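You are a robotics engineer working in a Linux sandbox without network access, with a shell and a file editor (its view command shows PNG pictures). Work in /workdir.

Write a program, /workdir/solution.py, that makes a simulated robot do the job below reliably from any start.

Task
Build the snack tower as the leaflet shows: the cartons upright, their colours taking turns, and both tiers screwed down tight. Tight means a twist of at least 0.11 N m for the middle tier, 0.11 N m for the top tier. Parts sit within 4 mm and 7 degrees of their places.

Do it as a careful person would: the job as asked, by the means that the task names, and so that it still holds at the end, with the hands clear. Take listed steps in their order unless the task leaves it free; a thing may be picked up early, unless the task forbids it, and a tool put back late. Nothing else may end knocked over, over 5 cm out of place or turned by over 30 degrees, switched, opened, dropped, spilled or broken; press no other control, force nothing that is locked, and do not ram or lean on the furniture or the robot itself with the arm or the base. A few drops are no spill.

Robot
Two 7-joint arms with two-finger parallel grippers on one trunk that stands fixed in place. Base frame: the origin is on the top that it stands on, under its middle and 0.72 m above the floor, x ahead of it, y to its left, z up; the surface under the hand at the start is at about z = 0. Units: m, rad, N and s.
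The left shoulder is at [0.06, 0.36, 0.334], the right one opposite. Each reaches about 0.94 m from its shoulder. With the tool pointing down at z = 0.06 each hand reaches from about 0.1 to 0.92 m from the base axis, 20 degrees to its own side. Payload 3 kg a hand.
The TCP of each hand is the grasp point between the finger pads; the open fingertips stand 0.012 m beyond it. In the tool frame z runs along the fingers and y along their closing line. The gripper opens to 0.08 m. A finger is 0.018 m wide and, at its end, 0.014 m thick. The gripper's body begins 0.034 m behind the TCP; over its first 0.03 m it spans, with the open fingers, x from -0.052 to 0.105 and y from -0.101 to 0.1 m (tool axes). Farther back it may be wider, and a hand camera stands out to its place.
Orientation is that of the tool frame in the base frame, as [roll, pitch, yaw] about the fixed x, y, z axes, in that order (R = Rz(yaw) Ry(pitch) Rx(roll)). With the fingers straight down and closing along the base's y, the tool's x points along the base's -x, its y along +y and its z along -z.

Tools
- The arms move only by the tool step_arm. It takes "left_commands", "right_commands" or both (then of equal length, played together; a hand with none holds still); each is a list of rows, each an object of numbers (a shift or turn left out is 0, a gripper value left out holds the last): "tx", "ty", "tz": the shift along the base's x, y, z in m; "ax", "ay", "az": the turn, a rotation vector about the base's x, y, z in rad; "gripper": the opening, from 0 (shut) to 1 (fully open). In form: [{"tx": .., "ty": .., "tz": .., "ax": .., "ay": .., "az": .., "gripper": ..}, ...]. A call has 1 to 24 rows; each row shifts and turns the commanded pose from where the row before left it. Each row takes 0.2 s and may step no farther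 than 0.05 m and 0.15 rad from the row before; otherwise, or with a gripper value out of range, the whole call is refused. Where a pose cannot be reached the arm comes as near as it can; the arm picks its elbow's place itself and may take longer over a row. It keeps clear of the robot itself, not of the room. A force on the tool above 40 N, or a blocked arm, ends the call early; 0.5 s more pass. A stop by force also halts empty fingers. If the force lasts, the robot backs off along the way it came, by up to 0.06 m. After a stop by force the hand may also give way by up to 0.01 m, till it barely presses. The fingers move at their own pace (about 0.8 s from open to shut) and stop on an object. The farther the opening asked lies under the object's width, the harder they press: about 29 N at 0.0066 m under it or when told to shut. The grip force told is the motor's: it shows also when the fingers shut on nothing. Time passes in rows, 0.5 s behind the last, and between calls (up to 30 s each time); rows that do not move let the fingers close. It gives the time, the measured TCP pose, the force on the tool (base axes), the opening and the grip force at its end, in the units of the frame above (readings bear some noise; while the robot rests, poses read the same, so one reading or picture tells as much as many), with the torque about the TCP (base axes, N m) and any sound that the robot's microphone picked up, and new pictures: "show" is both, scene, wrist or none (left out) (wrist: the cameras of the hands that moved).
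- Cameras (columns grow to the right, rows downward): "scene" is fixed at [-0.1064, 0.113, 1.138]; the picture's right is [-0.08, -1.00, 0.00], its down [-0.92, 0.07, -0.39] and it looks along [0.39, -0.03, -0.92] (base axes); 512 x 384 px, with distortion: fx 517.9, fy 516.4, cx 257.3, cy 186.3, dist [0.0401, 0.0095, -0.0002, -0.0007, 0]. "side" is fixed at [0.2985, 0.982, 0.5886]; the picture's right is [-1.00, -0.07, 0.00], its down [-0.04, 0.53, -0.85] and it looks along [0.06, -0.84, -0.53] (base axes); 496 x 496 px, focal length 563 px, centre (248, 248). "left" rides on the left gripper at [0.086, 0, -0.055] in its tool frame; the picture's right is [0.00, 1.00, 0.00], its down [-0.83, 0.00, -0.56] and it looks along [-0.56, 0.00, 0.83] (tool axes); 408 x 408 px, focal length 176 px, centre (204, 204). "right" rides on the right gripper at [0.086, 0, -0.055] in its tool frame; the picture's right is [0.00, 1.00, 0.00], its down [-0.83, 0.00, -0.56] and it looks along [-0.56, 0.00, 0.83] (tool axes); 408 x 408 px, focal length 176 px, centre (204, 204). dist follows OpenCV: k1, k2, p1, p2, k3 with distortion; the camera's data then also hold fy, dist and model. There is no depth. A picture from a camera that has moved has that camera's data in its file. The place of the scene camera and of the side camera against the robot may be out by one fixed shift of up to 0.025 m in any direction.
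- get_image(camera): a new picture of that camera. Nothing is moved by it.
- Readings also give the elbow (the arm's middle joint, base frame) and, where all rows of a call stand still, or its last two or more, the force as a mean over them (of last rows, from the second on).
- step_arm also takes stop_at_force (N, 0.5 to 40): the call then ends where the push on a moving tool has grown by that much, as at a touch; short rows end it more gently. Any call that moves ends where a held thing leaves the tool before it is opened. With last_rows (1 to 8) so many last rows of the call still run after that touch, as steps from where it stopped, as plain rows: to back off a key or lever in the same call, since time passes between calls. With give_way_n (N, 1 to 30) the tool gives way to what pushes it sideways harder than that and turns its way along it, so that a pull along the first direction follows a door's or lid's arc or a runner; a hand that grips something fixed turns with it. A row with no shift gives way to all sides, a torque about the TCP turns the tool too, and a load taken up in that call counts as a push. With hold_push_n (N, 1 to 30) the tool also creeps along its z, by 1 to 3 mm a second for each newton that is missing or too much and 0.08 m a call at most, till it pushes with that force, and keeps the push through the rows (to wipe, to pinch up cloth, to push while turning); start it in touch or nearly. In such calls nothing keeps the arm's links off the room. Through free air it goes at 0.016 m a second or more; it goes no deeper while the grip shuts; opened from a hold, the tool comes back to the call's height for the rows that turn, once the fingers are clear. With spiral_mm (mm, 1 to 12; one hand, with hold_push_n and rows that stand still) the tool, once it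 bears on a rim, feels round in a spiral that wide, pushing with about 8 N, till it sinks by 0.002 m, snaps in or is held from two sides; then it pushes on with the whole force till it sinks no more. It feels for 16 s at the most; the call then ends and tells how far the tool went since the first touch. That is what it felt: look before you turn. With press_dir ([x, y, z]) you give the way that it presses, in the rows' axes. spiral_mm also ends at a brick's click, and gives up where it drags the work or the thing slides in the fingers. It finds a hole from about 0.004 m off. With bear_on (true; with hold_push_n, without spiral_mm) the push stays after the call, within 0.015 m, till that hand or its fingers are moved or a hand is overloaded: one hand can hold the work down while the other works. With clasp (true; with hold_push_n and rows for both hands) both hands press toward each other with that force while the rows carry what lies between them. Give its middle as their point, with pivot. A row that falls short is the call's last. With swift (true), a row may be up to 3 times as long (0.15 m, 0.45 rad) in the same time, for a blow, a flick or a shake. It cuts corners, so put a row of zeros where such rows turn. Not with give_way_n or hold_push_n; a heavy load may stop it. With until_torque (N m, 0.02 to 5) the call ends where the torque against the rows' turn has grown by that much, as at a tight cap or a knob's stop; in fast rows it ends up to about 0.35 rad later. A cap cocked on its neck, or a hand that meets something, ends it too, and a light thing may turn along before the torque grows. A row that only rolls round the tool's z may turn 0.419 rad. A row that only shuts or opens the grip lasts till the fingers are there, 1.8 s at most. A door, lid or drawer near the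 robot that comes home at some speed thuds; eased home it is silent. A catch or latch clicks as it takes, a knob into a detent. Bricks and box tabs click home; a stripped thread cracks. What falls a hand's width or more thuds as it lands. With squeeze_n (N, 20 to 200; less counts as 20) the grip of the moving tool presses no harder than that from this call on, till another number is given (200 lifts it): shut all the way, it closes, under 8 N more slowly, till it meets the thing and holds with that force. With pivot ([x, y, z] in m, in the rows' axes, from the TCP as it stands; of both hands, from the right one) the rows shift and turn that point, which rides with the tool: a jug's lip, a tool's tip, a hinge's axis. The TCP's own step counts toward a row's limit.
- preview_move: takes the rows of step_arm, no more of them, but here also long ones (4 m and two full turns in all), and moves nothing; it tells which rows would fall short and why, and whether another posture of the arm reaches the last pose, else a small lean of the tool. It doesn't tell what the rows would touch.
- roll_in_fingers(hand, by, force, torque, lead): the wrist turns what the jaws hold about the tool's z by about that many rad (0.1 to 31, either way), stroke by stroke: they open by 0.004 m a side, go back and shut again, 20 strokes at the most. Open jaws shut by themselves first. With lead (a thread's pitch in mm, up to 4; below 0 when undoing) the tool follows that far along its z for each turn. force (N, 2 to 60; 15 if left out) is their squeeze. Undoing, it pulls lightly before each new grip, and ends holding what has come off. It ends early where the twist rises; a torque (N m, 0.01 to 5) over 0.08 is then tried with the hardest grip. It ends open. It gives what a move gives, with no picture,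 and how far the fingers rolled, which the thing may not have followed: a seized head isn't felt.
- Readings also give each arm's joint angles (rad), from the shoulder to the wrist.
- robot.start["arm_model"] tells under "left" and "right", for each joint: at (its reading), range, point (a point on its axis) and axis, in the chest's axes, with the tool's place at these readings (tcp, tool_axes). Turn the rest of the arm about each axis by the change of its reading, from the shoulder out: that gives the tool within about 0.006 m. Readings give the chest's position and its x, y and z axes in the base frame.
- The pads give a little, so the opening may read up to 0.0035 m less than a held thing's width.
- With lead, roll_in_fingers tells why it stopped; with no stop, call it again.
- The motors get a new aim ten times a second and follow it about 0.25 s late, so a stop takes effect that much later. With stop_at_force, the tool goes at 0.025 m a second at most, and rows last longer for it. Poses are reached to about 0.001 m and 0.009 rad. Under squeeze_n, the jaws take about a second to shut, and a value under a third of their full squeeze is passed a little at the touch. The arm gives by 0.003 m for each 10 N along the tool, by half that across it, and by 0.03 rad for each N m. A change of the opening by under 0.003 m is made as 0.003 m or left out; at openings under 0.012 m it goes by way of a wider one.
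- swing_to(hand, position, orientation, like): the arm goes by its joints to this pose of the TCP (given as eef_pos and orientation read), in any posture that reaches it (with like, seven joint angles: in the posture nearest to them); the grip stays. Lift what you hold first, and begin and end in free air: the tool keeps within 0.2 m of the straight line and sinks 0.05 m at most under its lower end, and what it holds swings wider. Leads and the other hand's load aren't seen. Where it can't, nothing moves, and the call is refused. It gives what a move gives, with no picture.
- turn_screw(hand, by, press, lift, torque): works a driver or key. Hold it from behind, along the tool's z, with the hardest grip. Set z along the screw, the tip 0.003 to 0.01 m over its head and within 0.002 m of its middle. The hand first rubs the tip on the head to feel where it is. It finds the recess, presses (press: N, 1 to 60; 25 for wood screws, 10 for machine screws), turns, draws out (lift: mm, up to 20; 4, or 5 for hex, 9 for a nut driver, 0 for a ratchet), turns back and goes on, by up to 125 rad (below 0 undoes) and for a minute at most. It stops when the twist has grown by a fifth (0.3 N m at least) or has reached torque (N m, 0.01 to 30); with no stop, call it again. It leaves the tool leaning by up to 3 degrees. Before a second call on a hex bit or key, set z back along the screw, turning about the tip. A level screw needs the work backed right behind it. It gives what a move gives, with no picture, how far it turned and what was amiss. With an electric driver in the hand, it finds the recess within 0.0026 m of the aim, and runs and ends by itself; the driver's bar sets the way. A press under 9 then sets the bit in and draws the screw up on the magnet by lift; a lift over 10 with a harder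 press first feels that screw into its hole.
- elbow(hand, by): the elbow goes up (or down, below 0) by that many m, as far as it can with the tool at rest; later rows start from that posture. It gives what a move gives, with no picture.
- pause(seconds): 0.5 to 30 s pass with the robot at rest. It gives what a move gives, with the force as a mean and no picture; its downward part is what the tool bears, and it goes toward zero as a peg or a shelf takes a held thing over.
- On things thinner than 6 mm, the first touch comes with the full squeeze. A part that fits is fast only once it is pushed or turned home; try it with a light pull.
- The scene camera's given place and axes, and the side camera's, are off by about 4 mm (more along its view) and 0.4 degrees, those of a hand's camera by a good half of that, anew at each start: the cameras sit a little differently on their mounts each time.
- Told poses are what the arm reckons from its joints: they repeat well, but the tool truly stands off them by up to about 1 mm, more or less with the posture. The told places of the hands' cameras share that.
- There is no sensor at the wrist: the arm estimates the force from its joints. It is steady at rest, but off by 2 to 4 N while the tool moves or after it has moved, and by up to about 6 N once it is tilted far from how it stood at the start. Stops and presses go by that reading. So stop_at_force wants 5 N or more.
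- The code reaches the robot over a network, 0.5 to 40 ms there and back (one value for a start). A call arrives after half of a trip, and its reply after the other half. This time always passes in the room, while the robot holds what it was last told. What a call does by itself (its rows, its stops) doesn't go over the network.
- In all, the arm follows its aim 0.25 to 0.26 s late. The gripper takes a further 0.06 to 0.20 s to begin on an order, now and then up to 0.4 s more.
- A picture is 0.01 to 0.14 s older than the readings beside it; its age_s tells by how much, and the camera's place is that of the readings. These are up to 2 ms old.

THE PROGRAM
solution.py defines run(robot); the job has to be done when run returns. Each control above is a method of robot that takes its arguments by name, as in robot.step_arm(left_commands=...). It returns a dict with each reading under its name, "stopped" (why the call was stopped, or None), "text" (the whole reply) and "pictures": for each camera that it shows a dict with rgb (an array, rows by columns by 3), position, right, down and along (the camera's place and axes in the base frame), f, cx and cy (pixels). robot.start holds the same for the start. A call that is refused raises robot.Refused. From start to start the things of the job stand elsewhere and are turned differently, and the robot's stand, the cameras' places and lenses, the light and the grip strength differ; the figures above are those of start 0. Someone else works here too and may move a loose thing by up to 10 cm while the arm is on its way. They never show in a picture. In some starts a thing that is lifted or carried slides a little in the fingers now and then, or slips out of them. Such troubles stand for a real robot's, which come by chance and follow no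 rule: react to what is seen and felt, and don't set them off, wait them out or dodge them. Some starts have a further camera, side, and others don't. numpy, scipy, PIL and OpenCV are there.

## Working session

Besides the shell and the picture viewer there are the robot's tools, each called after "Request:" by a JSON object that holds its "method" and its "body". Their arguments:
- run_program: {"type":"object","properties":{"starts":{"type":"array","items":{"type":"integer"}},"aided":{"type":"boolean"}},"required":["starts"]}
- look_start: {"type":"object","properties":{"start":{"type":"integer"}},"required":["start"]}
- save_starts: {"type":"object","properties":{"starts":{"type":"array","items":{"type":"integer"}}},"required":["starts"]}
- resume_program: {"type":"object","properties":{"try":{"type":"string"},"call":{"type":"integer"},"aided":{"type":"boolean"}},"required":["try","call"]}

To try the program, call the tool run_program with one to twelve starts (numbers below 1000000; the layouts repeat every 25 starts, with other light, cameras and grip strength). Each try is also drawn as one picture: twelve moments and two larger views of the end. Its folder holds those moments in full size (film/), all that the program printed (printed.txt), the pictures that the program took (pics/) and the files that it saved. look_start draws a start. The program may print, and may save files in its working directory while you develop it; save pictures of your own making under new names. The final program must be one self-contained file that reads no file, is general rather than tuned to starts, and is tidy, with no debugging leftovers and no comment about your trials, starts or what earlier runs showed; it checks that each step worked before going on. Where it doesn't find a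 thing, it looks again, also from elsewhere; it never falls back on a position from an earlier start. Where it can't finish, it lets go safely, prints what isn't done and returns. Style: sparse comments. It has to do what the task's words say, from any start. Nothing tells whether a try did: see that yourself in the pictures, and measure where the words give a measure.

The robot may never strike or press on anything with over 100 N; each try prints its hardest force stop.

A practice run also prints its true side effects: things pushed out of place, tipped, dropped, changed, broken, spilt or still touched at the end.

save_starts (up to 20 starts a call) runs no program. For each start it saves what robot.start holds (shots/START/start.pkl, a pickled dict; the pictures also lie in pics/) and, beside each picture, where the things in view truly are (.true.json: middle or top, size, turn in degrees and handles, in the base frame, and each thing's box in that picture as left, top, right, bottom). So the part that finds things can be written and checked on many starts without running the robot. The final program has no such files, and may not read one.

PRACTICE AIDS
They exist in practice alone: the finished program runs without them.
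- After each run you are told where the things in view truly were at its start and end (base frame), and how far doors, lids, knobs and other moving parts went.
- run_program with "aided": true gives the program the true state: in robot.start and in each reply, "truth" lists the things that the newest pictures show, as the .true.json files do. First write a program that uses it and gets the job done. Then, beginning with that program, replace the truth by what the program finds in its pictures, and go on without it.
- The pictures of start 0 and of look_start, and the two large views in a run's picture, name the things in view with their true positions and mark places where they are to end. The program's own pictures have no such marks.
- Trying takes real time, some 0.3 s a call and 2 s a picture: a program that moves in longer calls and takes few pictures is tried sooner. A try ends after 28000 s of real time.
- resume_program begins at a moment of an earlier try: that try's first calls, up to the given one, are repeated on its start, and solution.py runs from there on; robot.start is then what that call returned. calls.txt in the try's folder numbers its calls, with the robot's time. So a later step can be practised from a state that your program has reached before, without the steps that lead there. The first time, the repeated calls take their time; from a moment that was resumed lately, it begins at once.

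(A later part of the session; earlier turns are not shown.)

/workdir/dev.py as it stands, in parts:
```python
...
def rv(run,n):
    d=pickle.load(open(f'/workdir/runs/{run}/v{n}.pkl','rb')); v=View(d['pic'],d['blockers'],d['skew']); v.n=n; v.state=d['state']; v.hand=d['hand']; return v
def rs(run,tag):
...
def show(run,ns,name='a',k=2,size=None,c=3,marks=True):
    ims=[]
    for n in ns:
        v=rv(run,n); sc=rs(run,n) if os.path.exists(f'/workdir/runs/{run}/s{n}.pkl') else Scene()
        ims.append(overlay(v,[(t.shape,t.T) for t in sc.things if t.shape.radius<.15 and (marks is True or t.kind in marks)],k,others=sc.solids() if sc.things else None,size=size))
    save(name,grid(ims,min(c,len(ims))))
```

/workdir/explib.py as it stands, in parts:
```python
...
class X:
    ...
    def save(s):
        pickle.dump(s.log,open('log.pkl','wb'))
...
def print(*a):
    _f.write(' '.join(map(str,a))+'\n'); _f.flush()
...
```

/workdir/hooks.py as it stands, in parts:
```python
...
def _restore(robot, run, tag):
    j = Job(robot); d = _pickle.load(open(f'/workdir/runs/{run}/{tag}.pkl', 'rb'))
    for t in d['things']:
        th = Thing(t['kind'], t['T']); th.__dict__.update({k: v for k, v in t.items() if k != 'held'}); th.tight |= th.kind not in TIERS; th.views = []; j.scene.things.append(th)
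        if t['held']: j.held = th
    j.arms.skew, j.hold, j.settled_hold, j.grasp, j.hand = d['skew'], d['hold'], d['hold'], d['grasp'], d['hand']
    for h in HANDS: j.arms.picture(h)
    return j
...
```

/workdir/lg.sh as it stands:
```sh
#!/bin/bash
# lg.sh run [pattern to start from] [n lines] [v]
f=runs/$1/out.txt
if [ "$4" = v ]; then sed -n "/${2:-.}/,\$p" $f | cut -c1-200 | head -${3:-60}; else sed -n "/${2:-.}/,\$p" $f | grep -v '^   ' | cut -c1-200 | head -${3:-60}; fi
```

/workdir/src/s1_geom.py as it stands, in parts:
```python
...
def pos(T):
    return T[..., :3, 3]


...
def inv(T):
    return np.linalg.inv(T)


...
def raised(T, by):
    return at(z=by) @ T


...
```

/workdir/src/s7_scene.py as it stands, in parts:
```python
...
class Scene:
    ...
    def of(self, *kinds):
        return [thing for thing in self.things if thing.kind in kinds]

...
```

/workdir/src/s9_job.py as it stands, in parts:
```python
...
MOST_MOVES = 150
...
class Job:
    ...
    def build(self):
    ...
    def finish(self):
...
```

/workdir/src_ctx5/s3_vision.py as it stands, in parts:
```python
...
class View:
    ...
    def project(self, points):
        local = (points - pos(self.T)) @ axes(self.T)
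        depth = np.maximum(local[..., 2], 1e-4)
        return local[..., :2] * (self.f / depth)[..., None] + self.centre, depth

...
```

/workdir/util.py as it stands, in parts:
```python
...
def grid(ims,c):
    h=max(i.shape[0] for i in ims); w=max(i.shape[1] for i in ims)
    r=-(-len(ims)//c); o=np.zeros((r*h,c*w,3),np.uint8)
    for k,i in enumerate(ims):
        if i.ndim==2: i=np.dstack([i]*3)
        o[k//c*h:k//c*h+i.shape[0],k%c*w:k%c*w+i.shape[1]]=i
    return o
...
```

```bash
cd /workdir && ./lg.sh m14 "MOVE seat top" 90 | cut -c1-170; grep SETBACK runs/m1/out.txt | sort | uniq -c; cat <<'E' | python mkexp.py
def _run(robot):
    j=_restore(robot,'018_start1','s120'); j.survey=lambda: None
    j.hold=j.settled_hold=inv(j.grasp['T'])
    global MOST_MOVES; MOST_MOVES=14
    j.build(); j.finish()
E
```

```text
MOVE seat top[ 0.477 -0.197  0.009] lean 0 -> [0.343 0.005 0.183] lean 0 right cost 0.0 w40 tilt 0/0 [0.0s] real 36
  look v103 0.2s top q0.92 d(-0.0 -0.0 -0.1|0.0 0.0 -0.4) err(0.1 0.2 0.1) tilt 0.0/1;
  look v104 0.2s top q0.92 d(-0.0 -0.0 -0.0|0.0 0.0 0.0) err(0.0 0.2 0.1) tilt 0.0/1;
  look v105 0.2s hold q0.80 (0.1 -0.2 0.1|-0.4 -0.4 0.3) err(0.1 0.1 -0.0) tilt 0.8/1;
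 PUT seat top[ 0.477 -0.197  0.125] lean 1 -> [0.343 0.005 0.183] lean 0 right cost 0.0 w40 tilt 1 [0.0s]
  look v106 0.2s hold q0.55 (0.1 -0.1 0.2|-0.3 -0.2 0.1) err(0.1 0.0 -0.1) tilt 0.5/1; middle q0.81 d(0.0 -0.0 0.1|0.0 0.0 0.1) err(0.0 -0.0 -0.0) tilt 0.0/0;
  look v107 0.2s hold q0.57 (0.3 -0.2 0.1|-0.4 -0.3 0.1) err(-0.0 -0.0 -0.0) tilt 0.2/0; middle q0.83 d(0.0 0.0 -0.0|0.0 0.0 -0.0) err(0.0 -0.0 -0.1) tilt 0.0/0;
  look v108 0.2s hold q0.61 (0.2 -0.1 0.1|-0.3 -0.3 0.1) err(-0.0 0.0 -0.0) tilt 0.1/0;
MOVE seat lollipop[ 0.434 -0.267  0.019] lean 82 -> [0.341 0.018 0.266] lean 0 right cost 1.4 w21 tilt 10/72 [0.2s] real 39
  look v110 0.1s lollipop q0.94 d(0.1 0.2 0.1|0.6 -0.0 -0.1) err(0.1 -0.0 -0.3) tilt 81.6/82;
  look v111 0.1s lollipop q0.94 d(-0.0 0.0 0.2|-0.2 0.0 -0.1) err(0.0 0.0 -0.0) tilt 81.8/82;
  look v112 0.1s hold q0.94 (-0.0 -0.0 0.0|-0.0 0.0 0.0) err(0.1 -0.0 0.2) tilt 83.1/82;
 PUT seat lollipop[ 0.434 -0.267  0.135] lean 83 -> [0.341 0.018 0.266] lean 0 right cost 1.1 w21 tilt 72 [0.0s]
  look v113 0.2s hold q0.94 (-0.0 -0.0 0.0|-0.0 0.0 0.0) err(0.1 -0.0 0.2) tilt 83.1/82; top q0.79 d(0.3 -0.3 0.3|0.0 0.0 -0.1) err(0.0 -0.1 -0.4) tilt 0.0/0;
  stick [114, 115] 0.0s q0.86 d(0.1 -0.2 -0.4|0.6 0.3 -0.0) tip(-0.2 0.5 -0.4) shifts ['(-0.1 -0.3 -0.5)', '(0.1 -0.1 -0.4)'] err(0.0 -0.1 -0.4) tilt 0.7/1
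  stick [116] 0.8s q0.56 d(0.4 -0.1 -0.0|-38.4 -17.7 -5.2) tip(16.9 -41.0 17.0) shifts ['(0.1 -0.1 -0.3)'] err(7.3 -17.4 6.8) tilt 42.3/0
MOCK HIT top
SETBACK the stick did not go in
 PUT None [0.0s]
MOCK HIT carton board
  look v117 0.2s DOUBT lollipop[0.38 0.25 0.02]
  look v118 0.1s DOUBT lollipop[0.38 0.25 0.02]
  look v119 0.1s DOUBT lollipop[0.38 0.25 0.02]
 FOUND [0.3s] lollipop[0.38 0.25 0.02] q0.92 missing {'side table': 1}
MOVE seat lollipop[ 0.371 -0.407  0.019] lean 82 -> [0.342 0.018 0.267] lean 0 right cost 1.5 w21 tilt 10/72 [0.2s] real 43
  look v120 0.1s lollipop q0.82 d(0.2 0.1 0.3|0.3 -0.2 -0.1) err(-0.1 -0.2 -0.1) tilt 81.4/81;
  look v121 0.1s lollipop q0.84 d(0.0 0.1 0.2|0.5 -0.3 -0.1) err(-0.0 -0.1 -0.2) tilt 80.8/81;
  look v122 0.1s hold q0.84 (-0.0 0.0 -0.0|-0.0 -0.0 -0.0) err(-0.0 -0.1 0.3) tilt 92.1/91;
 PUT seat lollipop[ 0.378 -0.407  0.134] lean 92 -> [0.342 0.018 0.267] lean 0 right cost 1.0 w21 tilt 72 [0.0s]
  look v123 0.2s hold q0.84 (-0.0 0.0 -0.0|-0.0 -0.0 -0.0) err(-0.0 -0.1 0.3) tilt 92.1/91; top q0.81 d(-0.0 -0.0 0.2|0.0 0.0 0.2) err(-0.0 -0.1 -0.2) tilt 0.0/0;
  stick [124, 125] 0.0s q0.89 d(-0.1 -0.1 -0.1|0.7 0.1 -0.0) tip(-0.3 0.7 -0.1) shifts ['(-0.1 -0.1 -0.2)', '(-0.0 -0.2 -0.2)'] err(-0.0 -0.0 -0.2) tilt 0.7/1
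  stick [126] 0.0s q0.70 d(0.0 0.2 0.0|-0.2 -0.2 -0.0) tip(0.3 -0.1 0.0) shifts ['(-0.0 -0.2 -0.2)'] err(0.1 0.0 -0.2) tilt 0.3/0
MOCK HIT top
  look v127 0.3s lollipop q0.70 d(0.1 -0.4 0.1|0.2 0.2 0.0) err(0.1 -0.3 -0.1) tilt 0.0/0;
 SEATED lollipop (0.1 -0.2 0.1|0.0 0.0 0.0)
MOVE seat lollipop[0.38  0.247 0.019] lean 82 -> [ 0.332 -0.003  0.267] lean 0 left cost 1.5 w21 tilt 10/72 [0.2s] real 45
  look v128 0.1s lollipop q0.94 d(-0.0 -0.0 -0.1|-0.0 0.2 0.0) err(-0.1 0.1 0.1) tilt 82.0/82;
  look v129 0.1s lollipop q0.94 d(0.1 0.0 -0.1|-0.0 0.2 0.0) err(-0.1 0.1 0.1) tilt 82.2/82;
  look v130 0.1s hold q0.94 (-0.0 -0.0 0.0|-0.0 0.0 -0.0) err(-0.1 0.1 -0.1) tilt 81.3/82;
 PUT seat lollipop[0.381 0.247 0.135] lean 81 -> [ 0.332 -0.003  0.267] lean 0 left cost 1.1 w21 tilt 72 [0.0s]
  look v131 0.2s hold q0.94 (-0.0 -0.0 0.0|-0.0 0.0 -0.0) err(-0.1 0.1 -0.1) tilt 81.3/82; top q0.75 d(0.0 0.1 0.1|0.0 0.0 -0.2) err(0.0 0.0 -0.1) tilt 0.0/0;
  stick [132, 133] 0.0s q0.77 d(0.0 0.1 0.1|0.2 0.1 -0.0) tip(-0.1 0.2 0.1) shifts ['(0.0 0.0 -0.0)', '(-0.1 0.1 -0.1)'] err(0.0 0.1 0.0) tilt 0.2/0
  stick [134] 0.0s q0.80 d(-0.1 -0.1 -0.1|0.3 0.1 0.0) tip(-0.2 0.2 -0.1) shifts ['(-0.0 0.0 -0.1)'] err(-0.1 0.1 -0.1) tilt 0.3/0
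MOCK HIT top
  look v135 0.2s lollipop q0.79 d(-0.1 0.0 0.2|-0.3 -0.1 -0.0) err(-0.1 0.0 -0.0) tilt 0.0/0;
 SEATED lollipop (-0.1 -0.1 0.0|0.0 0.0 -0.0)
MOVE push lollipop[ 0.228 -0.439  0.011] lean 83 -> [ 0.237 -0.359  0.011] lean 83 left cost 6.2 w-8 tilt 20/20 [7.3s] real 55
  look v136 0.1s lollipop q0.95 d(-0.1 -0.0 0.2|-0.2 0.1 -0.1) err(-0.1 -0.0 0.1) tilt 82.7/82;
  look v137 0.1s lollipop q0.95 d(0.1 0.1 0.1|-0.4 0.2 0.2) err(-0.1 0.0 0.0) tilt 82.3/82;
  look v138 0.1s
MOVE seat lollipop[ 0.237 -0.359  0.011] lean 82 -> [ 0.355 -0.001  0.267] lean 0 right cost 5.4 w21 tilt 10/91 [0.1s] real 56
  look v139 0.1s lollipop q0.58 d(0.1 0.2 -0.0|0.2 -0.1 -0.0) err(0.0 0.1 0.1) tilt 82.6/82;
  look v140 0.2s lollipop q0.85 d(0.0 -0.0 0.1|-0.3 0.1 0.0) err(0.0 0.1 0.1) tilt 82.3/82;
  look v141 0.1s hold q0.85 (0.0 -0.0 0.0|0.0 0.0 0.0) err(0.0 0.1 0.1) tilt 84.7/85;
 PUT seat lollipop[ 0.262 -0.35   0.15 ] lean 85 -> [ 0.355 -0.001  0.267] lean 0 right cost 2.1 w21 tilt 91 [0.0s]
  look v142 0.3s hold q0.85 (0.0 -0.0 0.0|0.0 0.0 0.0) err(0.0 0.1 0.1) tilt 84.7/85; top q0.75 d(0.0 0.0 0.0|0.0 0.0 0.2) err(0.0 0.1 -0.1) tilt 0.0/0;
  stick [143, 144] 0.0s q0.84 d(-0.0 0.2 0.1|0.1 0.1 -0.0) tip(-0.1 0.3 0.1) shifts ['(0.0 -0.0 -0.1)', '(-0.0 0.1 0.1)'] err(0.0 0.1 0.1) tilt 0.2/0
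  stick [145] 0.0s q0.77 d(0.5 -0.1 -0.0|0.2 0.7 0.0) tip(-0.3 0.1 -0.0) shifts ['(-0.0 0.1 0.1)'] err(0.2 0.1 0.1) tilt 0.7/0
MOCK HIT top
  look v146 0.2s lollipop q0.74 d(-0.4 -0.1 0.1|-0.2 -0.7 -0.0) err(0.2 -0.1 -0.0) tilt 0.0/0;
 SEATED lollipop (0.1 -0.2 0.1|0.0 0.0 -0.0)
END ['base', 'middle', 'top', 'teal', 'teal', 'teal', 'red', 'red', 'red', 'pink', 'pink', 'yellow', 'yellow', 'lollipop', 'lollipop', 'hoop', 'lollipop'] real 58 cpu 58
      4 SETBACK no place to watch from
      6 SETBACK things are not where they were
```

Request:
{"method": "resume_program", "body": {"try": "018_start1", "call": 411, "aided": true}}

```text
start 1: the program ran to its end; ended at 748 s after 107 calls; force stops 0; side effects: none; picture: runs/021_start1/film.png
truly, at the start (base frame, m): gold tower base middle [0.332, -0.095, 0.062], turned 9.0 degrees; red biscuit carton middle [0.254, 0.3, 0.052], turned -119.0 degrees; teal biscuit carton middle [0.247, 0.153, 0.052], turned 37.0 degrees; red biscuit carton middle [0.441, 0.064, 0.052], turned 22.0 degrees; teal biscuit carton middle [0.168, 0.07, 0.024], turned -176.0 degrees; red biscuit carton middle [0.495, 0.406, 0.024], turned -106.0 degrees; teal biscuit carton middle [0.315, 0.093, 0.052], turned 84.0 degrees; pink sweet carton middle [0.465, 0.281, 0.036], turned -15.0 degrees; yellow sweet carton middle [0.291, 0.204, 0.036], turned 18.0 degrees; pink sweet carton middle [0.24, 0.361, 0.028], turned -165.0 degrees; yellow sweet carton middle [0.408, 0.235, 0.036], turned 75.0 degrees; purple ribbon hoop middle [0.529, -0.506, 0.019], turned -101.0 degrees; orange lollipop middle [0.226, -0.497, 0.012], turned 105.0 degrees; orange lollipop middle [0.315, -0.49, 0.015], turned 5.0 degrees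; orange lollipop middle [0.226, -0.556, 0.007], turned 15.0 degrees; middle tier middle [0.344, -0.333, 0.047], turned -97.0 degrees
truly, at the end (base frame, m): gold tower base middle [0.331, -0.094, 0.062], turned 5.0 degrees; red biscuit carton middle [0.381, -0.059, 0.064], turned -56.0 degrees; teal biscuit carton middle [0.386, -0.119, 0.064], turned -115.0 degrees; red biscuit carton middle [0.276, -0.068, 0.064], turned -116.0 degrees; teal biscuit carton middle [0.281, -0.129, 0.064], turned -54.0 degrees; red biscuit carton middle [0.336, -0.155, 0.064], turned -175.0 degrees; teal biscuit carton middle [0.326, -0.033, 0.064], turned -175.0 degrees; pink sweet carton middle [0.325, -0.046, 0.146], turned 7.0 degrees; yellow sweet carton middle [0.378, -0.088, 0.146], turned -83.0 degrees; pink sweet carton middle [0.337, -0.141, 0.146], turned -173.0 degrees; yellow sweet carton middle [0.283, -0.099, 0.146], turned -83.0 degrees; purple ribbon hoop middle [0.335, -0.089, 0.043], turned 127.0 degrees; orange lollipop middle [0.32, -0.089, 0.232], turned -177.0 degrees; orange lollipop middle [0.334, 0.149, 0.015], turned -79.0 degrees; orange lollipop middle [0.226, -0.556, 0.007], turned 15.0 degrees; middle tier middle [0.331, -0.094, 0.151], turned -38.0 degrees
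Not done: 2 x lollipop
```

```bash
cd /workdir && ./lg.sh 021_start1 "" 120 v | cut -c1-190 | grep -v swin | head -90
```

```text
 PUT seat lollipop[ 0.25  -0.492  0.132] lean 74 -> [ 0.318 -0.084  0.266] lean 0 right cost 0.9 w21 tilt 64 [0.0s]
  look v3 0.1s hold q0.86 (0.0 -0.0 0.0|-0.0 0.0 -0.0) err(-1.1 0.4 -1.2) tilt 68.8/70; top q0.75 d(0.9 -1.8 -0.2|0.0 0.0 0.1) ;
   9 572.0 step r n2 by(0.1 0.3 -15.2|-0.2 0.0 0.2) e(0.1 -0.3 -0.1|-0.2 0.0 0.3) F[1.3, 2.5, 2.2] Tz 0.13 z294.8 w19.8 
  stick [4, 5] 1.2s q0.41 d(-2.8 3.4 -0.2|-4.9 -2.2 0.0) tip(-0.3 -2.2 0.1) shifts ['(-1.0 -0.7 -1.2)', '(3.2 -2.0 0.4)'] err(-1.9 2.4 -0.4) tilt 5.5/1
   15 579.2 step r n2 by(2.7 -3.3 -4.7|5.1 2.1 -0.2) e(-0.1 1.0 -0.4|-0.1 -0.1 -0.3) F[-0.5, 2.9, 0.3] Tz 0.03 z289.8 w19.8 
   16 580.0 step r n1 by(0.1 -1.0 -2.6|0.1 0.1 0.3) e(-0.1 -0.0 -0.2|0.1 0.3 0.2) F[-0.2, 2.6, 1.2] Tz -0.01 z287.0 w19.8 
   17 580.7 step r n1 by(0.1 0.0 -1.8|-0.1 -0.3 -0.2) e(-0.3 0.2 0.0|-0.1 -0.2 0.2) F[0.7, 2.7, 1.0] Tz 0.03 z285.2 w19.8 
   18 581.4 step r n1 by(0.3 -0.2 -2.0|0.1 0.2 -0.2) e(0.5 -0.2 0.2|-0.1 -0.2 0.3) F[1.0, 2.7, 0.8] Tz 0.14 z283.4 w19.8 
   19 583.6 step r n8 by(-0.5 0.2 -15.2|0.1 0.2 -0.3) e(0.1 -0.1 0.2|0.1 0.3 -0.2) F[1.4, 1.1, 0.0] Tz 0.29 z268.4 w19.8 
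  stick [6] 0.0s q0.76 d(-0.0 0.0 1.0|-0.3 1.0 0.0) tip(-1.2 -0.4 1.0) shifts ['(2.6 -2.1 0.0)'] err(-1.8 2.5 0.9) tilt 1.3/4
   21 584.6 step r n1 g30.4 e(0.0 0.0 0.0|-0.0 -0.0 -0.1) F[1.3, 1.2, 0.3] Tz 0.3 z268.4 w30.7 
   22 585.8 step r n3 by(6.2 -22.5 8.9|0.0 0.0 0.0) e(-0.3 -0.7 -0.4|-0.0 0.0 0.1) F[0.4, 4.2, -1.4] Tz 0.11 z276.9 w30.7 
  look v7 0.1s lollipop q0.78 d(-0.5 -2.7 -0.9|0.3 -1.0 0.0) err(-1.8 0.0 -0.2) tilt 0.0/4;
 SEATED lollipop (-0.5 -2.7 0.1|0.0 0.0 0.0)
MOVE push lollipop[ 0.316 -0.516  0.018] lean 84 -> [ 0.3   -0.594  0.018] lean 84 right cost 3.2 w-8 tilt 20/20 [2.0s] real 54
   28 599.8 step r n1 g0.0 e(-0.2 0.2 -0.2|0.0 0.0 0.0) F[0.1, 2.3, 0.6] Tz 0.02 z140.1 w0.0 
  look v8 0.1s lollipop q0.78 d(0.2 -1.1 0.4|0.8 0.1 0.4) err(-1.1 0.5 1.1) tilt 84.5/82;
  look v9 0.1s lollipop q0.82 d(-0.1 -0.0 0.2|-1.2 -0.1 0.2) err(-1.3 0.4 0.7) tilt 83.3/82;
   32 603.4 step r n8 by(-4.9 1.9 -14.1|-0.1 0.0 -0.1) e(0.8 0.4 -0.2|0.1 -0.1 0.1) F[1.8, 0.9, 1.0] Tz 0.2 z36.2 w0.0 
   33 605.8 step r n24 by(-17.1 -82.8 0.2|-0.1 0.1 -0.1) e(13.7 64.9 2.8|-0.3 -0.0 -0.3) F[2.0, -0.1, 4.7] Tz 0.07 z39.2 w0.0 STOP  row 9 (right hand): the force on the tool changed by as mu
   34 606.5 step r n1 by(0.8 3.9 0.0|0.0 0.0 0.0) e(-0.5 -0.2 -2.4|0.0 0.1 -0.0) F[2.1, 1.1, 4.8] Tz 0.14 z36.8 w0.0 
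   35 607.2 step r n1 g0.0 e(-0.1 -0.2 0.1|0.0 0.0 0.0) F[2.1, 0.4, 3.2] Tz 0.14 z36.9 w0.0 
   36 608.2 step r n2 by(5.0 -0.9 14.1|0.0 0.0 0.0) e(-0.4 0.0 -0.7|0.0 0.0 0.0) F[1.2, 0.3, -0.5] Tz 0.13 z50.3 w0.0 
  look v10 0.1s DOUBT lollipop[ 0.31 -0.53  0.02]
  look v11 0.1s DOUBT lollipop[ 0.31 -0.53  0.02]
  look v12 0.0s DOUBT lollipop[ 0.31 -0.53  0.02]
 FOUND [0.2s] lollipop[ 0.32 -0.52  0.02] q0.84 missing {}
MOVE push lollipop[ 0.315 -0.517  0.019] lean 82 -> [ 0.339 -0.473  0.019] lean 82 right cost 3.2 w-8 tilt 28/28 [1.5s] real 106
   45 629.5 step r n1 g0.0 e(-0.1 0.0 0.0|0.0 0.0 0.0) F[2.4, -0.7, 0.8] Tz 0.23 z141.5 w0.0 
  look v13 0.1s lollipop q0.85 d(-0.1 0.3 -0.1|-0.0 -0.0 -0.1) err(-0.7 0.5 0.1) tilt 82.4/82;
  look v14 0.0s lollipop q0.85 d(0.0 0.0 0.0|0.0 0.0 0.0) err(-0.7 0.5 0.1) tilt 82.4/82; DOUBT lollipop[ 0.31 -0.52  0.02]
SETBACK things are not where they were
  look v15 0.0s
MOVE push lollipop[ 0.315 -0.517  0.019] lean 82 -> [ 0.339 -0.473  0.019] lean 82 right cost 3.3 w-8 tilt 28/28 [1.6s] real 121
   52 638.8 step r n1 g0.0 e(0.2 0.1 0.1|0.1 -0.1 0.0) F[2.3, 0.1, 0.3] Tz 0.13 z140.3 w0.0 
  look v16 0.1s lollipop q0.81 d(-0.4 0.2 -0.2|-0.6 0.0 0.1) err(-1.1 0.6 -0.3) tilt 81.8/82;
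  look v17 0.1s lollipop q0.77 d(0.0 0.0 -0.2|0.4 0.0 -0.0) err(-1.0 0.7 -0.4) tilt 82.2/82;
   56 642.6 step r n8 by(-6.7 -2.3 -13.2|-0.1 0.1 -0.2) e(0.1 -1.5 0.1|-0.0 -0.1 -0.4) F[0.6, 0.2, 1.0] Tz 0.13 z37.8 w0.0 
   57 647.5 step r n22 by(25.9 48.8 -0.1|0.0 0.1 0.4) e(-0.7 0.2 0.4|-0.0 -0.1 0.1) F[-0.1, -1.5, 2.9] Tz 0.04 z38.1 w0.0 
   58 648.3 step r n1 by(-1.9 -3.5 0.0|0.0 0.0 0.0) e(1.1 0.1 0.1|0.1 -0.0 0.1) F[0.3, 0.6, 1.4] Tz 0.21 z38.2 w0.0 
   59 649.0 step r n1 g0.0 e(-0.1 0.1 0.0|0.0 0.0 0.0) F[0.2, 0.6, 1.3] Tz 0.21 z38.2 w0.0 
   60 650.0 step r n2 by(6.8 1.8 13.3|0.0 0.0 0.0) e(-1.2 0.2 -0.4|0.1 0.1 -0.0) F[1.2, -0.3, 0.0] Tz 0.18 z51.1 w0.0 
  look v18 0.0s DOUBT lollipop[ 0.34 -0.47  0.02]
  look v19 0.1s DOUBT lollipop[ 0.34 -0.47  0.02]
  look v20 0.1s DOUBT lollipop[ 0.34 -0.47  0.02]
 FOUND [0.2s] lollipop[ 0.35 -0.49  0.02] q0.90 missing {}
MOVE seat lollipop[ 0.352 -0.49   0.018] lean 83 -> [ 0.342 -0.087  0.266] lean 0 right cost 1.8 w21 tilt 10/73 [0.1s] real 168
   70 668.7 step r n1 g37.4 e(-0.3 0.4 0.3|0.1 -0.1 0.3) F[0.2, 0.7, -0.4] Tz 0.0 z138.1 w37.0 
  look v21 0.1s lollipop q0.89 d(-0.1 -0.0 0.2|-0.1 -0.0 -0.1) err(-1.2 0.6 0.0) tilt 83.0/82;
  look v22 0.1s lollipop q0.84 d(-0.2 -0.1 0.1|-0.3 -0.0 -0.1) err(-1.3 0.5 0.0) tilt 82.7/82;
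   74 673.0 step r n11 by(-0.4 4.0 -23.8|-0.1 -0.0 -0.0) e(-0.3 -0.1 0.8|0.0 0.1 -0.1) F[-0.1, 0.6, 1.2] Tz -0.06 z25.5 w37.0 
   75 675.0 step r n1 g0.0 e(-0.1 0.6 0.0|0.0 0.0 0.0) F[-1.0, 0.1, 1.0] Tz -0.02 z25.5 w19.7 
   76 676.1 step r n3 by(0.0 0.0 26.0|0.0 0.0 0.0) e(0.2 0.3 -0.4|0.1 0.0 0.0) F[-0.6, -0.5, -0.7] Tz -0.08 z51.1 w19.7 
  look v23 0.1s hold q0.84 (-0.6 0.0 0.7|0.0 -0.0 -0.0) err(-1.2 0.2 0.1) tilt 87.8/87;
 PUT seat lollipop[ 0.356 -0.492  0.133] lean 88 -> [ 0.342 -0.087  0.266] lean 0 right cost 1.3 w21 tilt 73 [0.0s]
  look v24 0.1s hold q0.84 (-0.6 0.0 0.7|0.0 -0.0 -0.0) err(-1.0 0.2 -0.1) tilt 87.6/87; top q0.64 d(-0.2 -0.0 -0.3|0.0 0.0 0.6) ;
   84 690.2 step r n2 by(0.3 -0.4 -14.7|-0.1 0.0 0.2) e(0.4 -0.4 0.5|-0.0 -0.1 -0.2) F[0.0, 2.4, 2.1] Tz 0.29 z293.6 w19.7 
  stick [25, 26] 1.2s q0.54 d(-0.4 -0.2 -1.8|8.7 11.5 -0.9) tip(-13.3 9.7 0.2) shifts ['(-1.5 -3.2 -1.9)', '(0.3 -1.0 -0.5)'] err(-5.4 4.6 -1.1) tilt 14.3/1
SETBACK things are not where they were
 PUT seat lollipop[ 0.342 -0.088  0.291] lean 14 -> [ 0.342 -0.087  0.266] lean 0 right cost 1.3 w21 tilt 59 [0.0s]
  look v27 0.1s hold q0.54 (2.5 0.3 1.6|-0.7 -14.2 2.5) err(-5.4 4.7 -1.2) tilt 14.3/1; top q0.41 d(1.3 3.0 -0.4|0.0 0.0 -35.4) ; DOUBT pink[ 0.35 -0.05  0.14] DOUBT yellow[ 0.29 -0.07  0.14
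SETBACK things are not where they were
  look v28 0.1s hold q0.54 (2.5 0.3 1.6|-0.7 -14.2 2.5) err(-2.0 0.5 -7.2) tilt 68.8/82; DOUBT pink[ 0.35 -0.05  0.14] DOUBT yellow[ 0.29 -0.07  0.14] DOUBT lollipop[ 0.33 -0.08  0.26]
  look v29 0.1s hold q0.54 (2.5 0.3 1.6|-0.7 -14.2 2.5) err(-0.1 0.8 -6.9) tilt 68.6/82; DOUBT middle[ 0.33 -0.09  0.11] DOUBT teal[ 0.36 -0.04  0.06] DOUBT red[ 0.3  -0.04  0.06] DOUBT red[
  look v30 0.1s hold q0.54 (2.5 0.3 1.6|-0.7 -14.2 2.5) err(-0.5 -2.1 -6.2) tilt 43.8/57; DOUBT middle[ 0.33 -0.09  0.11] DOUBT teal[ 0.36 -0.04  0.06] DOUBT teal[ 0.27 -0.09  0.06] DOUBT te
 FOUND [1.2s] missing {}
 PUT seat lollipop[ 0.439 -0.04   0.173] lean 44 -> [ 0.342 -0.087  0.265] lean 0 right cost 1.6 w21 tilt 59 [0.0s]
SETBACK no free way
 PUT seat lollipop[ 0.439 -0.04   0.173] lean 44 -> [ 0.342 -0.087  0.265] lean 0 right cost 1.9 w21 tilt 59 [0.0s]
SETBACK no free way
 PUT seat lollipop[ 0.439 -0.04   0.173] lean 44 -> [ 0.342 -0.087  0.265] lean 0 right cost 2.1 w21 tilt 59 [0.0s]
SETBACK no place to watch from
   102 741.9 step r n24 by(0.0 0.0 -182.5|0.0 0.0 0.0) e(-0.1 0.5 0.7|-0.1 -0.1 -0.4) F[-0.3, 0.3, 0.8] Tz 0.01 z25.9 w19.7 STOP  row 24 (right hand): the force on the tool changed by as mu
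   103 742.9 step r n1 g34.7 e(0.0 0.0 -0.1|0.0 0.0 0.0) F[-0.5, 0.4, 0.6] Tz 0.0 z25.8 w34.7 
   104 745.4 step r n10 by(0.1 -0.5 181.9|0.1 0.1 0.4) e(-0.7 -0.9 0.0|0.1 -0.1 0.2) F[0.1, -0.4, 0.3] Tz 0.07 z207.7 w34.7 
```

```bash
cd /workdir && export OMP_NUM_THREADS=1 && cat > t1.py <<'E'
from dev import *
ims=[]
for n in (3,4,5,6,24,25,26,27):
    v=rv('021_start1',n); sc=rs('021_start1',n if n!=27 else 26); top=sc.of('top')[0]
    c=v.project(pos(raised(top.T,.055))[None])[0][0]; a=np.clip(c-75,0,408-150).astype(int)
    ims.append(cv2.resize(np.clip(v.rgb,0,255).astype(np.uint8)[a[1]:a[1]+150,a[0]:a[0]+150],None,fx=2.6,fy=2.6,interpolation=cv2.INTER_CUBIC))
    print(n,c.round(),(pos(v.T)-pos(top.T)).round(3))
save('a',grid(ims,4))
E
python t1.py
```

```text
3 [177.  94.] [0.052 0.062 0.126]
4 [176.  94.] [0.052 0.063 0.126]
5 [206. 164.] [-0.136  0.112  0.135]
6 [206. 164.] [-0.136  0.112  0.136]
24 [203. 113.] [0.035 0.14  0.173]
25 [204. 113.] [0.034 0.14  0.172]
26 [229.  95.] [-0.052  0.061  0.126]
27 [220.  97.] [0.04  0.165 0.135]
```

View /workdir/v/a.png

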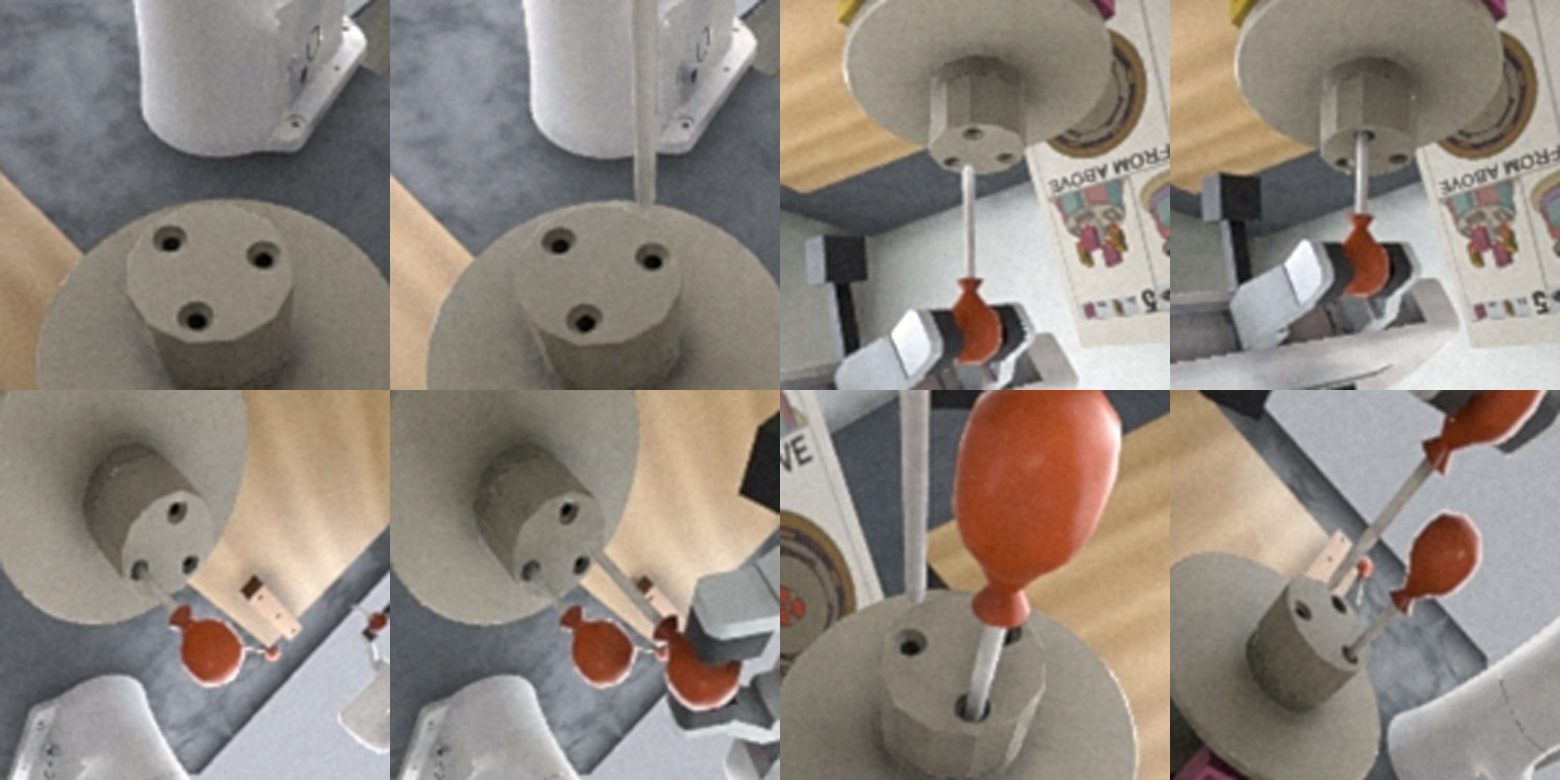

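```bash
cd /workdir && export OMP_NUM_THREADS=1
python - <<'E'
from dev import *
show('021_start1',[8,9,10,14],k=2,size=700,c=2,marks=('lollipop','holder'))
E
```

```text
(no output)
```

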